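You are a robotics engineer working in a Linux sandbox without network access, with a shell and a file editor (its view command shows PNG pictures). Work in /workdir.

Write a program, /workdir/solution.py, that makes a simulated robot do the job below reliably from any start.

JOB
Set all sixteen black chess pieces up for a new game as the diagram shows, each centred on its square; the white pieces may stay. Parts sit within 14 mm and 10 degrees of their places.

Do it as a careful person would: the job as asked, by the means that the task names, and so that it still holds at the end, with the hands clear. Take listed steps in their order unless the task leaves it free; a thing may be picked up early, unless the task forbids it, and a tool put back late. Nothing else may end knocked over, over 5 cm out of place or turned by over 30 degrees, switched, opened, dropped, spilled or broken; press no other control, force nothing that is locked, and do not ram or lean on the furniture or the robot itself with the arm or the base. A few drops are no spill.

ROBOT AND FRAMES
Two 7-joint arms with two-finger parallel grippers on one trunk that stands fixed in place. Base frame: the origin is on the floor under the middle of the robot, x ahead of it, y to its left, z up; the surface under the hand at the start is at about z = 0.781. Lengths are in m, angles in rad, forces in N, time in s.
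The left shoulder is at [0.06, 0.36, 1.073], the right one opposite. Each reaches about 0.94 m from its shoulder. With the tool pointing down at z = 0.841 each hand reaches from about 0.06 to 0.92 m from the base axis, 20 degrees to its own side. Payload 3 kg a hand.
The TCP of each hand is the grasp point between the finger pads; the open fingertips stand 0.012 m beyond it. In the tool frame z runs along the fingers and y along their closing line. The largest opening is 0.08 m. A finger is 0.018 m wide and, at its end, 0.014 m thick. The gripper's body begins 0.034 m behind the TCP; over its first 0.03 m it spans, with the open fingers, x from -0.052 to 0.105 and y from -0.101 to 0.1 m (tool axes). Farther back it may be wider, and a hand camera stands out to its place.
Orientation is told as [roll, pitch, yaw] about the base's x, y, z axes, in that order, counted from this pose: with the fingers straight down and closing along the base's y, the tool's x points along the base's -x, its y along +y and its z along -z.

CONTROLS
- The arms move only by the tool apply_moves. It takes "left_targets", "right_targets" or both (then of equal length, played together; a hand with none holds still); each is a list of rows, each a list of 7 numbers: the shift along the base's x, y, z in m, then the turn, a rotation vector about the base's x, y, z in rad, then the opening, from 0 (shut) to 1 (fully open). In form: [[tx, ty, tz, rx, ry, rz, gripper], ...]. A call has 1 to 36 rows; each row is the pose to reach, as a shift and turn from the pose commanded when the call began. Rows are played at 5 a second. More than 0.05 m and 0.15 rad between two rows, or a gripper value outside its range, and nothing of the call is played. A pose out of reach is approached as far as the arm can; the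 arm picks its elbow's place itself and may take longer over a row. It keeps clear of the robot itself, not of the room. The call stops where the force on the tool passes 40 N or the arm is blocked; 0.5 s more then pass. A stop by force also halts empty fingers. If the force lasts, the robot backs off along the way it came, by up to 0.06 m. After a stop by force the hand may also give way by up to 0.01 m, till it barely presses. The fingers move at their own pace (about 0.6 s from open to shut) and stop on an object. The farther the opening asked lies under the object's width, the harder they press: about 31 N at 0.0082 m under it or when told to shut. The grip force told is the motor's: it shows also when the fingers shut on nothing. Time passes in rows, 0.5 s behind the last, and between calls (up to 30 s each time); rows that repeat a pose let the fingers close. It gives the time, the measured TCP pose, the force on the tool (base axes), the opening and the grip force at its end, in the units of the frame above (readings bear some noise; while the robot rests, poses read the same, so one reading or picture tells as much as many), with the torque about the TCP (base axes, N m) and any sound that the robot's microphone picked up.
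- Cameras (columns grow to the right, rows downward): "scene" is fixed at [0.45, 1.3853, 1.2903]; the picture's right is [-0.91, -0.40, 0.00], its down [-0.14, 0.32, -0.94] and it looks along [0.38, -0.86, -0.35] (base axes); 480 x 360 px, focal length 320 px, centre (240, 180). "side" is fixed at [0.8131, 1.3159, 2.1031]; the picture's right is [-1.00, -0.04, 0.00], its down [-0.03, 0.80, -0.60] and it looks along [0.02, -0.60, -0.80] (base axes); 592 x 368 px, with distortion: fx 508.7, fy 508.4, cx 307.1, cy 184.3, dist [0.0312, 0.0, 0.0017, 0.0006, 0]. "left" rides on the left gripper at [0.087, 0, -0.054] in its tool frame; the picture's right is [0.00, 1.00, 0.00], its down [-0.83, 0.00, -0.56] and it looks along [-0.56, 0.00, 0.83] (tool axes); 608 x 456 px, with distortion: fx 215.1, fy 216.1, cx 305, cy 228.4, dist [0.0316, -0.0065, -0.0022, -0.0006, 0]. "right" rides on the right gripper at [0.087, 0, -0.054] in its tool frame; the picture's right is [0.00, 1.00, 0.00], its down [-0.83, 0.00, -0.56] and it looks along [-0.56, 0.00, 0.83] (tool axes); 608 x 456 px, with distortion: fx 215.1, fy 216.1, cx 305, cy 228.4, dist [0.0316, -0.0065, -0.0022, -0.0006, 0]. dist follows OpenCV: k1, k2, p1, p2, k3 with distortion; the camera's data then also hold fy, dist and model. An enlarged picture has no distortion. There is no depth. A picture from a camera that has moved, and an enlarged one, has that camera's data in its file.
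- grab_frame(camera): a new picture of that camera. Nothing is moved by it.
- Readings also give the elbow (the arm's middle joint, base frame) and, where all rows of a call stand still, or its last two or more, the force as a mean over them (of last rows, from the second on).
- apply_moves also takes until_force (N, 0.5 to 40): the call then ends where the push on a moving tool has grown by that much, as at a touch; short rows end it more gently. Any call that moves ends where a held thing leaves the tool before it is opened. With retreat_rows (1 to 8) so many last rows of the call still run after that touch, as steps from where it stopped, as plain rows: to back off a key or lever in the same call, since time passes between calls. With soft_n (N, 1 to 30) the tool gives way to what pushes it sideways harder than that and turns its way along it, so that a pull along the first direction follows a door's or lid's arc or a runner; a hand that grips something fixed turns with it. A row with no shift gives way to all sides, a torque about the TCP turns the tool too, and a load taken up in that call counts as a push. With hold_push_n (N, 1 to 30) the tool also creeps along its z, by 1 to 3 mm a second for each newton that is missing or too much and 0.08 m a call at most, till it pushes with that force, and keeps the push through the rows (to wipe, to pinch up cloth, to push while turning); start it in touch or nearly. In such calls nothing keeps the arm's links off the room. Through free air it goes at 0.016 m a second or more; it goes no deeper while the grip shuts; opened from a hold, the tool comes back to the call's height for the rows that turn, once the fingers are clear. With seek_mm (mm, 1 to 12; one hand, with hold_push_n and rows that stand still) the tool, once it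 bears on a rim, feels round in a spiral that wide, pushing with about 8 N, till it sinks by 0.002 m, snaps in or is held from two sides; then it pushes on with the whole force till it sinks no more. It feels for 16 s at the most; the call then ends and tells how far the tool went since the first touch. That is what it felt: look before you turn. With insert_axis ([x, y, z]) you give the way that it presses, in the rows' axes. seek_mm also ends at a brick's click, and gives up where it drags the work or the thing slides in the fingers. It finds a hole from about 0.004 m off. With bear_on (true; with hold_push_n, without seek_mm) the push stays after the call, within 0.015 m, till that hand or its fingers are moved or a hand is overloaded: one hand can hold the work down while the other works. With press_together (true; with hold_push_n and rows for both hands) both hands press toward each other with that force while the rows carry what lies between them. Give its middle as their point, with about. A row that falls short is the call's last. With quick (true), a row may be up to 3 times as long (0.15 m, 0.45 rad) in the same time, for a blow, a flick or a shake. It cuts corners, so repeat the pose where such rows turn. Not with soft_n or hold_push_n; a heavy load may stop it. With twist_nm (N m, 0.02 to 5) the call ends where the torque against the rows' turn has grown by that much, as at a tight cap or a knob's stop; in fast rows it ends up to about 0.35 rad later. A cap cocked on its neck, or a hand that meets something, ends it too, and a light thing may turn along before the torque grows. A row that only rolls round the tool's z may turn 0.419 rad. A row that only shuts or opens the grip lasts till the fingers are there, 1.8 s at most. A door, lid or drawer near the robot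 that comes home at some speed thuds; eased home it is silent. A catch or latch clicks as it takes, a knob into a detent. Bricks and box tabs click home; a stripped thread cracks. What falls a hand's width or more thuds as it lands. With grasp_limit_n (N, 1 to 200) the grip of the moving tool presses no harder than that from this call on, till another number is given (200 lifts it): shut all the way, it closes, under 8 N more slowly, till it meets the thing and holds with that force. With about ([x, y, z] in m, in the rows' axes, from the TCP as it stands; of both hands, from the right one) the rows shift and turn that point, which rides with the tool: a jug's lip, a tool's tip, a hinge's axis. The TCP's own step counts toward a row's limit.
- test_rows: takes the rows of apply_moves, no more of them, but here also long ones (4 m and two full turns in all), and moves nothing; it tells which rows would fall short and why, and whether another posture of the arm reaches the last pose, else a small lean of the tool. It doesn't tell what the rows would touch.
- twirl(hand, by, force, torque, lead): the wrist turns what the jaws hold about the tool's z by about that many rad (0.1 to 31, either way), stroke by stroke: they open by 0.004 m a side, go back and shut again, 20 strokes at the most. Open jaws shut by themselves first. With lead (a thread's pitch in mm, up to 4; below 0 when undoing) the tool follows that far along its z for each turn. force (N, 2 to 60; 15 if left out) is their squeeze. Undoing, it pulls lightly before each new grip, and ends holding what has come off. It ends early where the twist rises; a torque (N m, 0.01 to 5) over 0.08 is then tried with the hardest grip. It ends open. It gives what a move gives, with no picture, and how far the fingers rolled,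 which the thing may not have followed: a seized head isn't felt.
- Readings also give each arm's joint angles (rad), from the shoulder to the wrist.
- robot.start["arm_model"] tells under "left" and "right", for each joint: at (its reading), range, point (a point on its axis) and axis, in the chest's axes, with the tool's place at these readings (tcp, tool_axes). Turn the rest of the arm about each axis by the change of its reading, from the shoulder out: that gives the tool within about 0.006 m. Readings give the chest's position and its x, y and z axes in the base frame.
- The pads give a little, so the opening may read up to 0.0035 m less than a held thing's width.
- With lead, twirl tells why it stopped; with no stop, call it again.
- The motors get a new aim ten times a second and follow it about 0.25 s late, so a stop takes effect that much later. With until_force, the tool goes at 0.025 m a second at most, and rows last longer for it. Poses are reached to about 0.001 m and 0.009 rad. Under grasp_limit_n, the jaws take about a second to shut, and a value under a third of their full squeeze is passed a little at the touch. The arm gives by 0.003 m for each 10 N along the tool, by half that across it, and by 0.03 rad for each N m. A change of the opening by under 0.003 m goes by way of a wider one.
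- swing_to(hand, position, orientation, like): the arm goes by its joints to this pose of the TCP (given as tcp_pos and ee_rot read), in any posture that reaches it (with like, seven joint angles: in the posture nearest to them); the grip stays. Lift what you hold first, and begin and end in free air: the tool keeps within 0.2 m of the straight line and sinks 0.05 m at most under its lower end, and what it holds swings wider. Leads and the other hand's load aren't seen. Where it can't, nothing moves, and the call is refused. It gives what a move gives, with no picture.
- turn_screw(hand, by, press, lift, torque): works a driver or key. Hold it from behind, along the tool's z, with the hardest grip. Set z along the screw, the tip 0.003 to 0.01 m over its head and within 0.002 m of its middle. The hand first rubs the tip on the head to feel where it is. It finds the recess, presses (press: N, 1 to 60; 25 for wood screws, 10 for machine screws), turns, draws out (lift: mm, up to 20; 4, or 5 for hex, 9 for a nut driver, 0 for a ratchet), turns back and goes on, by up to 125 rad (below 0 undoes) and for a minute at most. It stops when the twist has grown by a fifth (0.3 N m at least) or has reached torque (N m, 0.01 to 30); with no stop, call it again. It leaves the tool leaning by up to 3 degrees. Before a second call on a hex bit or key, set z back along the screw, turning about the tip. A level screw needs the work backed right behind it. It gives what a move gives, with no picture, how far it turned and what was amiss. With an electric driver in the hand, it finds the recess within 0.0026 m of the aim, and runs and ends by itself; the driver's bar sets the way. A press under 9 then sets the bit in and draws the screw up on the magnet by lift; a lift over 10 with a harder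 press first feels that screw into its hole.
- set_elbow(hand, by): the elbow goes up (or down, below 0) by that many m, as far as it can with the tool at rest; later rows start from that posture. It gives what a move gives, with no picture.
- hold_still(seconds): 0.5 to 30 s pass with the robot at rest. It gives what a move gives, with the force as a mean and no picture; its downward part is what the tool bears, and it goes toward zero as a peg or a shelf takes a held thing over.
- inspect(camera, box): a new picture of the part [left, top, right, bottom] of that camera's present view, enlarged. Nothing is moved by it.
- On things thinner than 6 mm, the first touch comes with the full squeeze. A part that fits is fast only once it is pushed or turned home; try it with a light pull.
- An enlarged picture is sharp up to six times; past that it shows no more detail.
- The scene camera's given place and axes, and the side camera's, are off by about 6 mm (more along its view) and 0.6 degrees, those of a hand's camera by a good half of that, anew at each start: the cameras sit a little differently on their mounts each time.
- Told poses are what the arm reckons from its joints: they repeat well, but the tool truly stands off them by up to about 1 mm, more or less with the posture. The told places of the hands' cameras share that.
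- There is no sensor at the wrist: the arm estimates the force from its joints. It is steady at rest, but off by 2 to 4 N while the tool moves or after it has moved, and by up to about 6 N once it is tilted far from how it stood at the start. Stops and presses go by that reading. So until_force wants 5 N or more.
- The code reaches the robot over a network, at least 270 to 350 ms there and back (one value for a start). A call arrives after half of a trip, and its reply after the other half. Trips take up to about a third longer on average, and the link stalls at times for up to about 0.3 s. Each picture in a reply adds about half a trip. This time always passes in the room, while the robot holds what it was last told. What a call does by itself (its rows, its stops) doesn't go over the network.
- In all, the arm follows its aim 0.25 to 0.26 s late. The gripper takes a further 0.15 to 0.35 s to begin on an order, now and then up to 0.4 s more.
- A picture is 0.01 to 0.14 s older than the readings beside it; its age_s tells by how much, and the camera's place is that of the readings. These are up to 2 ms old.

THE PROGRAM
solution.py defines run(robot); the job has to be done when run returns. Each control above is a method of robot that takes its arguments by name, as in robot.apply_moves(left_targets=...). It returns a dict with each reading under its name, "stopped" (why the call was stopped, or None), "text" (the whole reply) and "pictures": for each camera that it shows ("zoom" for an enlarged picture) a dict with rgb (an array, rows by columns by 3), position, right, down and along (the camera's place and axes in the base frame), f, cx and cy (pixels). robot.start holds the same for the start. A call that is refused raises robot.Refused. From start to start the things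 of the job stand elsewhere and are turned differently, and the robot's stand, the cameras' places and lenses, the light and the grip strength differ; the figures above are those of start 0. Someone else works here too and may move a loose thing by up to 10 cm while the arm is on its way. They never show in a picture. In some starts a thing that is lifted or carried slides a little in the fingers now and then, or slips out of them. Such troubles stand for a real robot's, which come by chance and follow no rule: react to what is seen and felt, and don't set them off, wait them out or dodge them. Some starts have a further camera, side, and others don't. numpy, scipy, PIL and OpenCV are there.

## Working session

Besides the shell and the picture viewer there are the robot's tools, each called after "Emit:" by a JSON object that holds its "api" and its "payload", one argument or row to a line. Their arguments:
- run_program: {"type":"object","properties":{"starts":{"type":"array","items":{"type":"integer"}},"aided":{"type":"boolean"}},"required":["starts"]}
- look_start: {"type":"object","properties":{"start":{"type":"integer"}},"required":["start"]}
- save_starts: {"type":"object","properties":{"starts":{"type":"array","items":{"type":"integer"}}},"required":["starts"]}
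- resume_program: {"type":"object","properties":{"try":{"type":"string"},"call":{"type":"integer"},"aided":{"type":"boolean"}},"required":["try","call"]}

Start 0 reads:
t: 0.0
left_tcp_pos: [0.4794, 0.2672, 1.0874]
left_ee_rot: [0.0, 0.0, 0.0]
left_force: [0.0, 0.0, 0.0]
left_torque: [0.0, 0.0, 0.0]
left_finger_gap: 0.0799
left_gripper_force: 0.1
left_joint angles: [0.08, -0.374, 0.127, 2.417, 0.052, 1.096, 0.175]
left_elbow: [0.0201, 0.353, 1.3971]
right_tcp_pos: [0.6209, -0.1964, 1.0134]
right_ee_rot: [0.0, 0.0, 0.0]
right_force: [0.0, 0.0, 0.0]
right_torque: [0.0, 0.0, 0.0]
right_finger_gap: 0.0799
right_gripper_force: 0.0
right_joint angles: [0.19, 0.168, 0.098, 2.011, -0.019, 0.965, 0.298]
right_elbow: [0.19, -0.3269, 1.371]
chest position: [0.0001, 0.0, 1.073]
chest axes: [[1.0, 0.0, 0.0], [0.0, 1.0, 0.0], [0.0, 0.0, 1.0]]
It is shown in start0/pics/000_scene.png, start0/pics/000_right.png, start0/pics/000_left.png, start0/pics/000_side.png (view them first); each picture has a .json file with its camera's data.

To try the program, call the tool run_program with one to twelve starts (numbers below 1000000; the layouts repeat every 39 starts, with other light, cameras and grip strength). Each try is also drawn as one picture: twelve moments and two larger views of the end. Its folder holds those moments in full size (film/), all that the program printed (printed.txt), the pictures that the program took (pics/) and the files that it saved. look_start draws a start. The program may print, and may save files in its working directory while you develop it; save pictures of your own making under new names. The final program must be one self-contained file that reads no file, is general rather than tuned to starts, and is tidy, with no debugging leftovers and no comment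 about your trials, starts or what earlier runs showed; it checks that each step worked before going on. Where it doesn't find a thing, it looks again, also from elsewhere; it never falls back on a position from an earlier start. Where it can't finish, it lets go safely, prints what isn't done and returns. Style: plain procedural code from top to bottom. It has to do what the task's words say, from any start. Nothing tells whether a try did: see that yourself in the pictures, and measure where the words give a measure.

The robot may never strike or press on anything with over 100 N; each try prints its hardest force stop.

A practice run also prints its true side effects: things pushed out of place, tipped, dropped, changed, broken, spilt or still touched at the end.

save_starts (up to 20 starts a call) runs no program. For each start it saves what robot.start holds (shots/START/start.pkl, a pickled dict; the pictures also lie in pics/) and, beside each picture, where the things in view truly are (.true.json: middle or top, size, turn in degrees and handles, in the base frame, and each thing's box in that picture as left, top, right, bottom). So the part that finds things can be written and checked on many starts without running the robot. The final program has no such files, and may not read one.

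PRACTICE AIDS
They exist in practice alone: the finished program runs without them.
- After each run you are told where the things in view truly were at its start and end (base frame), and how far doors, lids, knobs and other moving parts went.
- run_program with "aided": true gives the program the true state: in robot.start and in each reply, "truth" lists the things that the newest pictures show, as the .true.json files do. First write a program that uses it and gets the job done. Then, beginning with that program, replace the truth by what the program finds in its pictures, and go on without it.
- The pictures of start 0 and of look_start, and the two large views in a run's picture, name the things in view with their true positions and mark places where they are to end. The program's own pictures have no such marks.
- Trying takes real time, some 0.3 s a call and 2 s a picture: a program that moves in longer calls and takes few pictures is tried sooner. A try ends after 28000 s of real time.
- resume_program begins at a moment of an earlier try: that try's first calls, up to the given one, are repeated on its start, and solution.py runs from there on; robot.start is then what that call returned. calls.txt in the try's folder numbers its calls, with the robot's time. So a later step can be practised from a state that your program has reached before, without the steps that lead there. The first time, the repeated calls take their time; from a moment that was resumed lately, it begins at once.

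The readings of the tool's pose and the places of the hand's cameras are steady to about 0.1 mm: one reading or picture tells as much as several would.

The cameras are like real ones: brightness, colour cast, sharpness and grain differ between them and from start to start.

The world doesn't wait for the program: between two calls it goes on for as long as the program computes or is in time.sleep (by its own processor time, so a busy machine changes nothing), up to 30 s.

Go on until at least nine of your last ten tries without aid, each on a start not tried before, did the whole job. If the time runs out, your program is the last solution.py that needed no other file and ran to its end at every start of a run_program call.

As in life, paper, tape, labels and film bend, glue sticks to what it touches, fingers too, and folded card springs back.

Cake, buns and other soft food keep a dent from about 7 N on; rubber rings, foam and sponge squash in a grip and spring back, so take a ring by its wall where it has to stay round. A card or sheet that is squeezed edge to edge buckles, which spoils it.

```bash
cd /workdir; ls -laR . | head -60; cat start0/pics/*.json; nproc; python3 -c "import cv2, numpy, scipy; print(cv2.__version__, numpy.__version__, scipy.__version__)"; pip list 2>/dev/null
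```

```text
.:
total 16
drwxr-xr-x  4 agent agent 4096 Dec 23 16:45 .
drwxr-xr-x 22 root  root  4096 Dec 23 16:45 ..
drwxr-xr-x  2 agent agent 4096 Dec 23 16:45 pics
drwxr-xr-x  3 agent agent 4096 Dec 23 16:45 start0

./pics:
total 8
drwxr-xr-x 2 agent agent 4096 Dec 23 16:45 .
drwxr-xr-x 4 agent agent 4096 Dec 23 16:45 ..

./start0:
total 12
drwxr-xr-x 3 agent agent 4096 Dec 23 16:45 .
drwxr-xr-x 4 agent agent 4096 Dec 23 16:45 ..
drwxr-xr-x 2 agent agent 4096 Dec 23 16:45 pics

./start0/pics:
total 1288
drwxr-xr-x 2 agent agent   4096 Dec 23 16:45 .
drwxr-xr-x 3 agent agent   4096 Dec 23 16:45 ..
-rw-r--r-- 1 agent agent    275 Jan  1  1970 000_left.json
-rw-r--r-- 1 agent agent 320182 Jan  1  1970 000_left.png
-rw-r--r-- 1 agent agent    276 Jan  1  1970 000_right.json
-rw-r--r-- 1 agent agent 411964 Jan  1  1970 000_right.png
-rw-r--r-- 1 agent agent    196 Jan  1  1970 000_scene.json
-rw-r--r-- 1 agent agent 245408 Jan  1  1970 000_scene.png
-rw-r--r-- 1 agent agent    272 Jan  1  1970 000_side.json
-rw-r--r-- 1 agent agent 310663 Jan  1  1970 000_side.png
{"position": [0.3925, 0.2672, 1.1414], "right": [0.0014, 1.0, 0.0017], "down": [0.8271, -0.0021, 0.5621], "along": [0.5621, 0.0007, -0.8271], "f": 215.1, "cx": 305.0, "cy": 228.4, "fy": 216.1, "dist": [0.0316, -0.0065, -0.0022, -0.0006, 0], "model": "radial", "age_s": 0.093}{"position": [0.5339, -0.1964, 1.0663], "right": [0.0018, 1.0, 0.0014], "down": [0.8267, -0.0022, 0.5626], "along": [0.5626, 0.0001, -0.8267], "f": 215.1, "cx": 305.0, "cy": 228.4, "fy": 216.1, "dist": [0.0316, -0.0065, -0.0022, -0.0006, 0], "model": "radial", "age_s": 0.109}{"position": [0.45, 1.3853, 1.2903], "right": [-0.9146, -0.4044, 0.0], "down": [-0.1433, 0.324, -0.9351], "along": [0.3782, -0.8553, -0.3543], "f": 320.5, "cx": 240.0, "cy":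 180.0, "age_s": 0.123}{"position": [0.8131, 1.3159, 2.1031], "right": [-0.9993, -0.0381, 0.0], "down": [-0.0305, 0.8001, -0.5991], "along": [0.0228, -0.5986, -0.8007], "f": 508.7, "cx": 307.1, "cy": 184.3, "fy": 508.4, "dist": [0.0312, 0.0, 0.0017, 0.0006, 0], "model": "radial", "age_s": 0.12}2
4.12.0 2.3.5 1.16.1
```

View /workdir/start0/pics/000_scene.png

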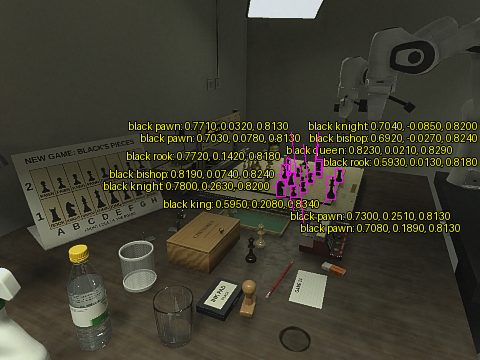

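View /workdir/start0/pics/000_right.png

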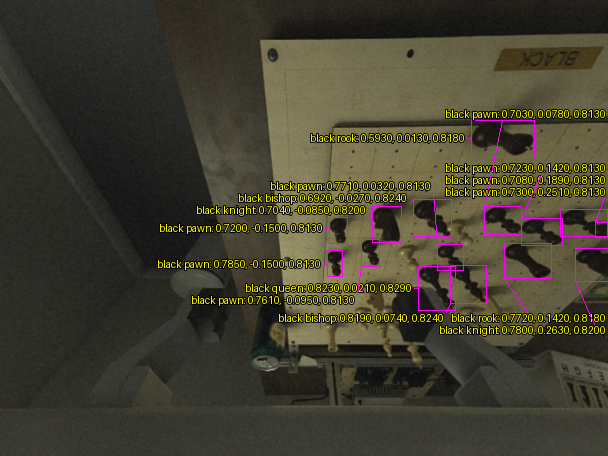

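View /workdir/start0/pics/000_left.png

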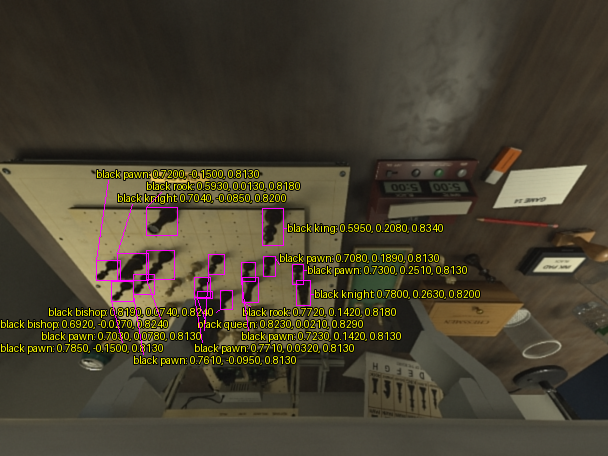

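View /workdir/start0/pics/000_side.png

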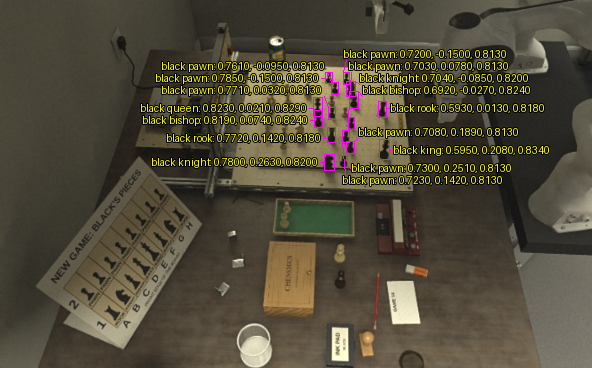

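Emit:
{"api": "save_starts", "payload": {
  "starts": [0,1,2,3,4,5,6,7,8,9,10,11,12,13,14,15,16,17,18,19]
}}

```text
shots/0: start.pkl, pics/000_scene.true.json, pics/000_right.true.json, pics/000_left.true.json, pics/000_side.true.json
shots/1: start.pkl, pics/000_scene.true.json, pics/000_right.true.json, pics/000_left.true.json, pics/000_side.true.json
shots/2: start.pkl, pics/000_scene.true.json, pics/000_right.true.json, pics/000_left.true.json, pics/000_side.true.json
shots/3: start.pkl, pics/000_scene.true.json, pics/000_right.true.json, pics/000_left.true.json, pics/000_side.true.json
shots/4: start.pkl, pics/000_scene.true.json, pics/000_right.true.json, pics/000_left.true.json, pics/000_side.true.json
shots/5: start.pkl, pics/000_scene.true.json, pics/000_right.true.json, pics/000_left.true.json, pics/000_side.true.json
shots/6: start.pkl, pics/000_scene.true.json, pics/000_right.true.json, pics/000_left.true.json, pics/000_side.true.json
shots/7: start.pkl, pics/000_scene.true.json, pics/000_right.true.json, pics/000_left.true.json, pics/000_side.true.json
shots/8: start.pkl, pics/000_scene.true.json, pics/000_right.true.json, pics/000_left.true.json, pics/000_side.true.json
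shots/9: start.pkl, pics/000_scene.true.json, pics/000_right.true.json, pics/000_left.true.json, pics/000_side.true.json
shots/10: start.pkl, pics/000_scene.true.json, pics/000_right.true.json, pics/000_left.true.json, pics/000_side.true.json
shots/11: start.pkl, pics/000_scene.true.json, pics/000_right.true.json, pics/000_left.true.json, pics/000_side.true.json
shots/12: start.pkl, pics/000_scene.true.json, pics/000_right.true.json, pics/000_left.true.json, pics/000_side.true.json
shots/13: start.pkl, pics/000_scene.true.json, pics/000_right.true.json, pics/000_left.true.json, pics/000_side.true.json
shots/14: start.pkl, pics/000_scene.true.json, pics/000_right.true.json, pics/000_left.true.json, pics/000_side.true.json
shots/15: start.pkl, pics/000_scene.true.json, pics/000_right.true.json, pics/000_left.true.json, pics/000_side.true.json
shots/16: start.pkl, pics/000_scene.true.json, pics/000_right.true.json, pics/000_left.true.json, pics/000_side.true.json
shots/17: start.pkl, pics/000_scene.true.json, pics/000_right.true.json, pics/000_left.true.json, pics/000_side.true.json
shots/18: start.pkl, pics/000_scene.true.json, pics/000_right.true.json, pics/000_left.true.json, pics/000_side.true.json
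shots/19: start.pkl, pics/000_scene.true.json, pics/000_right.true.json, pics/000_left.true.json, pics/000_side.true.json
```

Emit:
{"api": "look_start", "payload": {
  "start": 1
}}

```text
t: 0.0
left_tcp_pos: [0.5781, 0.2248, 1.0985]
left_ee_rot: [0.0, 0.0, -0.002]
left_force: [0.0, 0.0, 0.0]
left_torque: [0.0, 0.0, 0.0]
left_finger_gap: 0.0801
left_gripper_force: 0.0
left_joint angles: [0.162, -0.058, 0.091, 2.065, 0.005, 1.134, 0.25]
left_elbow: [0.1222, 0.3419, 1.393]
right_tcp_pos: [0.5326, -0.1885, 1.0535]
right_ee_rot: [0.0, 0.0, 0.0]
right_force: [0.0, 0.0, 0.0]
right_torque: [0.0, 0.0, 0.0]
right_finger_gap: 0.0801
right_gripper_force: 0.1
right_joint angles: [0.25, -0.113, 0.096, 2.248, 0.012, 1.009, 0.339]
right_elbow: [0.1019, -0.341, 1.396]
chest position: [-0.0, 0.0, 1.0731]
chest axes: [[1.0, -0.0002, 0.0], [0.0002, 1.0, 0.0], [0.0, 0.0, 1.0]]
pictures: runs/002_start1/pics/000_scene.png, runs/002_start1/pics/000_right.png, runs/002_start1/pics/000_left.png, runs/002_start1/pics/000_side.png
```

```bash
cd /workdir; ls -R shots/0 runs; cat shots/0/pics/000_scene.true.json; echo; cat shots/0/pics/000_left.true.json; echo; python3 -c "
import pickle
d=pickle.load(open('shots/0/start.pkl','rb'))
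for k,v in d.items():
    if k=='pictures':
        for c,p in v.items(): print(c,{a:(b if a!='rgb' else b.shape) for a,b in p.items()})
    else: print(k,':',v)
"
```

```text
runs:
002_start1

runs/002_start1:
pics

runs/002_start1/pics:
000_left.json
000_left.png
000_right.json
000_right.png
000_scene.json
000_scene.png
000_side.json
000_side.png

shots/0:
pics
start.pkl

shots/0/pics:
000_left.json
000_left.png
000_left.true.json
000_right.json
000_right.png
000_right.true.json
000_scene.json
000_scene.png
000_scene.true.json
000_side.json
000_side.png
000_side.true.json
{"time_s": 0.0, "things": [{"name": "black rook", "centre": [0.772, 0.142, 0.818], "size": [0.028, 0.028, 0.053], "yaw": -150.0, "tilt": 0, "foot_top_z": [0.791, 0.844], "box": [287, 172, 294, 186]}, {"name": "black knight", "centre": [0.78, 0.263, 0.82], "size": [0.032, 0.029, 0.059], "yaw": -155.0, "tilt": 0, "foot_top_z": [0.791, 0.85], "box": [276, 180, 285, 196]}, {"name": "black bishop", "centre": [0.819, 0.074, 0.824], "size": [0.028, 0.028, 0.066], "yaw": -4.0, "tilt": 0, "foot_top_z": [0.791, 0.857], "box": [281, 164, 288, 179]}, {"name": "black queen", "centre": [0.823, 0.021, 0.829], "size": [0.032, 0.032, 0.076], "yaw": -63.0, "tilt": 0, "foot_top_z": [0.791, 0.867], "box": [286, 158, 290, 175]}, {"name": "black king", "centre": [0.595, 0.208, 0.834], "size": [0.033, 0.033, 0.086], "yaw": -42.0, "tilt": 0, "foot_top_z": [0.791, 0.877], "box": [326, 176, 335, 199]}, {"name": "black bishop", "centre": [0.692, -0.027, 0.824], "size": [0.028, 0.028, 0.066], "yaw": 2.0, "tilt": 0, "foot_top_z": [0.791, 0.857], "box": [315, 161, 321, 176]}, {"name": "black knight", "centre": [0.704, -0.085, 0.82], "size": [0.032, 0.029, 0.059], "yaw": -8.0, "tilt": 0, "foot_top_z": [0.791, 0.85], "box": [315, 159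, 322, 171]}, {"name": "black rook", "centre": [0.593, 0.013, 0.818], "size": [0.028, 0.028, 0.053], "yaw": -109.0, "tilt": 0, "foot_top_z": [0.791, 0.844], "box": [335, 169, 342, 182]}, {"name": "black pawn", "centre": [0.73, 0.251, 0.813], "size": [0.025, 0.025, 0.044], "yaw": -86.0, "tilt": 0, "foot_top_z": [0.791, 0.835], "box": [290, 185, 297, 197]}, {"name": "black pawn", "centre": [0.708, 0.189, 0.813], "size": [0.025, 0.025, 0.044], "yaw": -76.0, "tilt": 0, "foot_top_z": [0.791, 0.835], "box": [300, 181, 306, 192]}, {"name": "black pawn", "centre": [0.723, 0.142, 0.813], "size": [0.025, 0.025, 0.044], "yaw": -100.0, "tilt": 0, "foot_top_z": [0.791, 0.835]}, {"name": "black pawn", "centre": [0.703, 0.078, 0.813], "size": [0.025, 0.025, 0.044], "yaw": -77.0, "tilt": 0, "foot_top_z": [0.791, 0.835], "box": [307, 172, 313, 183]}, {"name": "black pawn", "centre": [0.771, 0.032, 0.813], "size": [0.025, 0.025, 0.044], "yaw": -84.0, "tilt": 0, "foot_top_z": [0.791, 0.835], "box": [295, 167, 300, 177]}, {"name": "black pawn", "centre": [0.785, -0.15, 0.813], "size": [0.025, 0.025, 0.044], "yaw": -104.0, "tilt": 0, "foot_top_z": [0.791, 0.835]}, {"name": "black pawn", "centre": [0.761, -0.095, 0.813], "size": [0.025, 0.025, 0.044], "yaw": -88.0, "tilt": 0, "foot_top_z": [0.791, 0.835]}, {"name": "black pawn", "centre": [0.72, -0.15, 0.813], "size": [0.025, 0.025, 0.044], "yaw": -90.0, "tilt": 0, "foot_top_z": [0.791, 0.835]}]}
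{"time_s": 0.0, "things": [{"name": "black rook", "centre": [0.772, 0.142, 0.818], "size": [0.028, 0.028, 0.053], "yaw": -150.0, "tilt": 0, "foot_top_z": [0.791, 0.844], "box": [242, 277, 258, 302]}, {"name": "black knight", "centre": [0.78, 0.263, 0.82], "size": [0.032, 0.029, 0.059], "yaw": -155.0, "tilt": 0, "foot_top_z": [0.791, 0.85], "box": [296, 280, 310, 305]}, {"name": "black bishop", "centre": [0.819, 0.074, 0.824], "size": [0.028, 0.028, 0.066], "yaw": -4.0, "tilt": 0, "foot_top_z": [0.791, 0.857], "box": [220, 290, 232, 309]}, {"name": "black queen", "centre": [0.823, 0.021, 0.829], "size": [0.032, 0.032, 0.076], "yaw": -63.0, "tilt": 0, "foot_top_z": [0.791, 0.867], "box": [197, 291, 212, 298]}, {"name": "black king", "centre": [0.595, 0.208, 0.834], "size": [0.033, 0.033, 0.086], "yaw": -42.0, "tilt": 0, "foot_top_z": [0.791, 0.877], "box": [262, 208, 283, 245]}, {"name": "black bishop", "centre": [0.692, -0.027, 0.824], "size": [0.028, 0.028, 0.066], "yaw": 2.0, "tilt": 0, "foot_top_z": [0.791, 0.857], "box": [146, 250, 174, 279]}, {"name": "black knight", "centre": [0.704, -0.085, 0.82], "size": [0.032, 0.029, 0.059], "yaw": -8.0, "tilt": 0, "foot_top_z": [0.791, 0.85], "box": [117, 253, 148, 280]}, {"name": "black rook", "centre": [0.593, 0.013, 0.818], "size": [0.028, 0.028, 0.053], "yaw": -109.0, "tilt": 0, "foot_top_z": [0.791, 0.844], "box": [146, 207, 177, 235]}, {"name": "black pawn", "centre": [0.73, 0.251, 0.813], "size": [0.025, 0.025, 0.044], "yaw": -86.0, "tilt": 0, "foot_top_z": [0.791, 0.835], "box": [292, 264, 303, 284]}, {"name": "black pawn", "centre": [0.708, 0.189, 0.813], "size": [0.025, 0.025, 0.044], "yaw": -76.0, "tilt": 0, "foot_top_z": [0.791, 0.835], "box": [263, 256, 275, 276]}, {"name": "black pawn", "centre": [0.723, 0.142, 0.813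], "size": [0.025, 0.025, 0.044], "yaw": -100.0, "tilt": 0, "foot_top_z": [0.791, 0.835], "box": [241, 262, 255, 281]}, {"name": "black pawn", "centre": [0.703, 0.078, 0.813], "size": [0.025, 0.025, 0.044], "yaw": -77.0, "tilt": 0, "foot_top_z": [0.791, 0.835], "box": [208, 254, 224, 274]}, {"name": "black pawn", "centre": [0.771, 0.032, 0.813], "size": [0.025, 0.025, 0.044], "yaw": -84.0, "tilt": 0, "foot_top_z": [0.791, 0.835], "box": [194, 277, 210, 297]}, {"name": "black pawn", "centre": [0.785, -0.15, 0.813], "size": [0.025, 0.025, 0.044], "yaw": -104.0, "tilt": 0, "foot_top_z": [0.791, 0.835], "box": [111, 281, 133, 301]}, {"name": "black pawn", "centre": [0.761, -0.095, 0.813], "size": [0.025, 0.025, 0.044], "yaw": -88.0, "tilt": 0, "foot_top_z": [0.791, 0.835], "box": [133, 274, 154, 294]}, {"name": "black pawn", "centre": [0.72, -0.15, 0.813], "size": [0.025, 0.025, 0.044], "yaw": -90.0, "tilt": 0, "foot_top_z": [0.791, 0.835], "box": [96, 260, 120, 280]}]}
stopped : None
text : t: 0.0
left_tcp_pos: [0.4794, 0.2672, 1.0874]
left_ee_rot: [0.0, 0.0, 0.0]
left_force: [0.0, 0.0, 0.0]
left_torque: [0.0, 0.0, 0.0]
left_finger_gap: 0.0799
left_gripper_force: 0.1
left_joint angles: [0.08, -0.374, 0.127, 2.417, 0.052, 1.096, 0.175]
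left_elbow: [0.0201, 0.353, 1.3971]
right_tcp_pos: [0.6209, -0.1964, 1.0134]
right_ee_rot: [0.0, 0.0, 0.0]
right_force: [0.0, 0.0, 0.0]
right_torque: [0.0, 0.0, 0.0]
right_finger_gap: 0.0799
right_gripper_force: 0.0
right_joint angles: [0.19, 0.168, 0.098, 2.011, -0.019, 0.965, 0.298]
right_elbow: [0.19, -0.3269, 1.371]
chest position: [0.0001, 0.0, 1.073]
chest axes: [[1.0, 0.0, 0.0], [0.0, 1.0, 0.0], [0.0, 0.0, 1.0]]
t : 0.0
left_tcp_pos : [0.4794, 0.2672, 1.0874]
left_ee_rot : [0.0, 0.0, 0.0]
left_force : [0.0, 0.0, 0.0]
left_torque : [0.0, 0.0, 0.0]
left_finger_gap : 0.0799
left_gripper_force : 0.1
left_joint angles : [0.08, -0.374, 0.127, 2.417, 0.052, 1.096, 0.175]
left_elbow : [0.0201, 0.353, 1.3971]
right_tcp_pos : [0.6209, -0.1964, 1.0134]
right_ee_rot : [0.0, 0.0, 0.0]
right_force : [0.0, 0.0, 0.0]
right_torque : [0.0, 0.0, 0.0]
right_finger_gap : 0.0799
right_gripper_force : 0.0
right_joint angles : [0.19, 0.168, 0.098, 2.011, -0.019, 0.965, 0.298]
right_elbow : [0.19, -0.3269, 1.371]
chest position : [0.0001, 0.0, 1.073]
chest axes : [[1.0, 0.0, 0.0], [0.0, 1.0, 0.0], [0.0, 0.0, 1.0]]
scene {'position': array([0.45  , 1.3853, 1.2903]), 'right': array([-0.9146, -0.4044,  0.    ]), 'down': array([-0.1433,  0.324 , -0.9351]), 'along': array([ 0.3782, -0.8553, -0.3543]), 'f': 320.5, 'cx': 240.0, 'cy': 180.0, 'age_s': 0.123, 'rgb': (360, 480, 3)}
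right {'position': array([ 0.5339, -0.1964,  1.0663]), 'right': array([0.0018, 1.    , 0.0014]), 'down': array([ 0.8267, -0.0022,  0.5626]), 'along': array([ 5.626e-01,  1.000e-04, -8.267e-01]), 'f': 215.1, 'cx': 305.0, 'cy': 228.4, 'fy': 216.1, 'dist': array([ 0.0316, -0.0065, -0.0022, -0.0006,  0.    ]), 'model': 'radial', 'age_s': 0.109, 'rgb': (456, 608, 3)}
left {'position': array([0.3925, 0.2672, 1.1414]), 'right': array([0.0014, 1.    , 0.0017]), 'down': array([ 0.8271, -0.0021,  0.5621]), 'along': array([ 5.621e-01,  7.000e-04, -8.271e-01]), 'f': 215.1, 'cx': 305.0, 'cy': 228.4, 'fy': 216.1, 'dist': array([ 0.0316, -0.0065, -0.0022, -0.0006,  0.    ]), 'model': 'radial', 'age_s': 0.093, 'rgb': (456, 608, 3)}
side {'position': array([0.8131, 1.3159, 2.1031]), 'right': array([-0.9993, -0.0381,  0.    ]), 'down': array([-0.0305,  0.8001, -0.5991]), 'along': array([ 0.0228, -0.5986, -0.8007]), 'f': 508.7, 'cx': 307.1, 'cy': 184.3, 'fy': 508.4, 'dist': array([0.0312, 0.    , 0.0017, 0.0006, 0.    ]), 'model': 'radial', 'age_s': 0.12, 'rgb': (368, 592, 3)}
arm_model : {'left': {'at': [0.08029, -0.37333, 0.12689, 2.41746, 0.05166, 1.09572, 0.17471], 'range': [[-2.86234, 2.86234], [-1.72788, 1.72788], [-2.86234, 2.86234], [0.10472, 3.03687], [-2.86234, 2.86234], [-0.57596, 3.12414], [-3.64774, 2.07694]], 'point': [[0.06, 0.36, 0.0], [0.06, 0.36, 0.0], [-0.0549, 0.3692, 0.2942], [0.0202, 0.3527, 0.3241], [0.3928, 0.2826, 0.2216], [0.3928, 0.2826, 0.2216], [0.4795, 0.2673, 0.1145]], 'axis': [[0.0, 0.0, -1.0], [0.0802, 0.9968, 0.0], [0.3635, -0.0293, -0.9311], [0.1971, 0.9793, 0.0462], [-0.8755, 0.1546, 0.4578], [0.174, 0.9847, 0.0003], [0.0003, -0.0003, 1.0]], 'slides': [False, False, False, False, False, False, False], 'tcp': [0.4794, 0.2673, 0.0145], 'tool_axes': [[-1.0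, 0.0003, 0.0003], [0.0003, 1.0, 0.0003], [-0.0003, 0.0003, -1.0]]}, 'right': {'at': [0.19024, 0.16685, 0.09756, 2.0101, -0.01972, 0.96569, 0.29828], 'range': [[-2.86234, 2.86234], [-1.72788, 1.72788], [-2.86234, 2.86234], [0.10472, 3.03687], [-2.86234, 2.86234], [-0.57596, 3.12414], [-3.64774, 2.07694]], 'point': [[0.06, -0.36, 0.0], [0.06, -0.36, 0.0], [0.1115, -0.3501, 0.3116], [0.1895, -0.3269, 0.298], [0.5368, -0.2221, 0.1473], [0.5368, -0.2221, 0.1473], [0.6209, -0.1963, 0.0403]], 'axis': [[0.0, 0.0, 1.0], [-0.1891, 0.982, 0.0], [0.1631, 0.0314, 0.9861], [-0.2825, 0.9591, 0.0162], [0.7862, 0.2412, -0.569], [-0.2933, 0.956, 0.0], [-0.0001, -0.0001, -1.0]], 'slides': [False, False, False, False, False, False, False], 'tcp': [0.6209, -0.1963, -0.0597], 'tool_axes': [[-1.0, 0.0006, 0.0001], [0.0006, 1.0, -0.0001], [-0.0001, -0.0001, -1.0]]}}
```

View /workdir/runs/002_start1/pics/000_side.png

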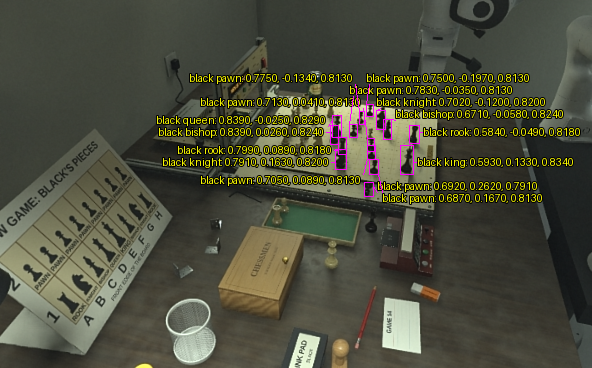

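```bash
cd /workdir; mkdir -p v; cat > view.py <<'E'
import sys,cv2,numpy as np
# usage: view.py in out scale [l t r b] [gamma]
def view(src,out,s=2,box=None,g=0.6):
    im=cv2.imread(src)
    if box: im=im[box[1]:box[3],box[0]:box[2]]
    im=cv2.resize(im,None,fx=s,fy=s,interpolation=cv2.INTER_CUBIC)
    im=(255*(im/255.)**g).astype(np.uint8)
    cv2.imwrite(out,im)
if __name__=='__main__':
    a=sys.argv
    view(a[1],a[2],float(a[3]),[int(x) for x in a[4:8]] if len(a)>=8 else None, float(a[8]) if len(a)>8 else 0.6)
E
python3 view.py shots/0/pics/000_side.png v/a.png 2.5; python3 view.py shots/0/pics/000_right.png v/b.png 2.5; python3 view.py shots/0/pics/000_left.png v/c.png 2.5; python3 view.py shots/0/pics/000_scene.png v/d.png 3
```

```text
(no output)
```

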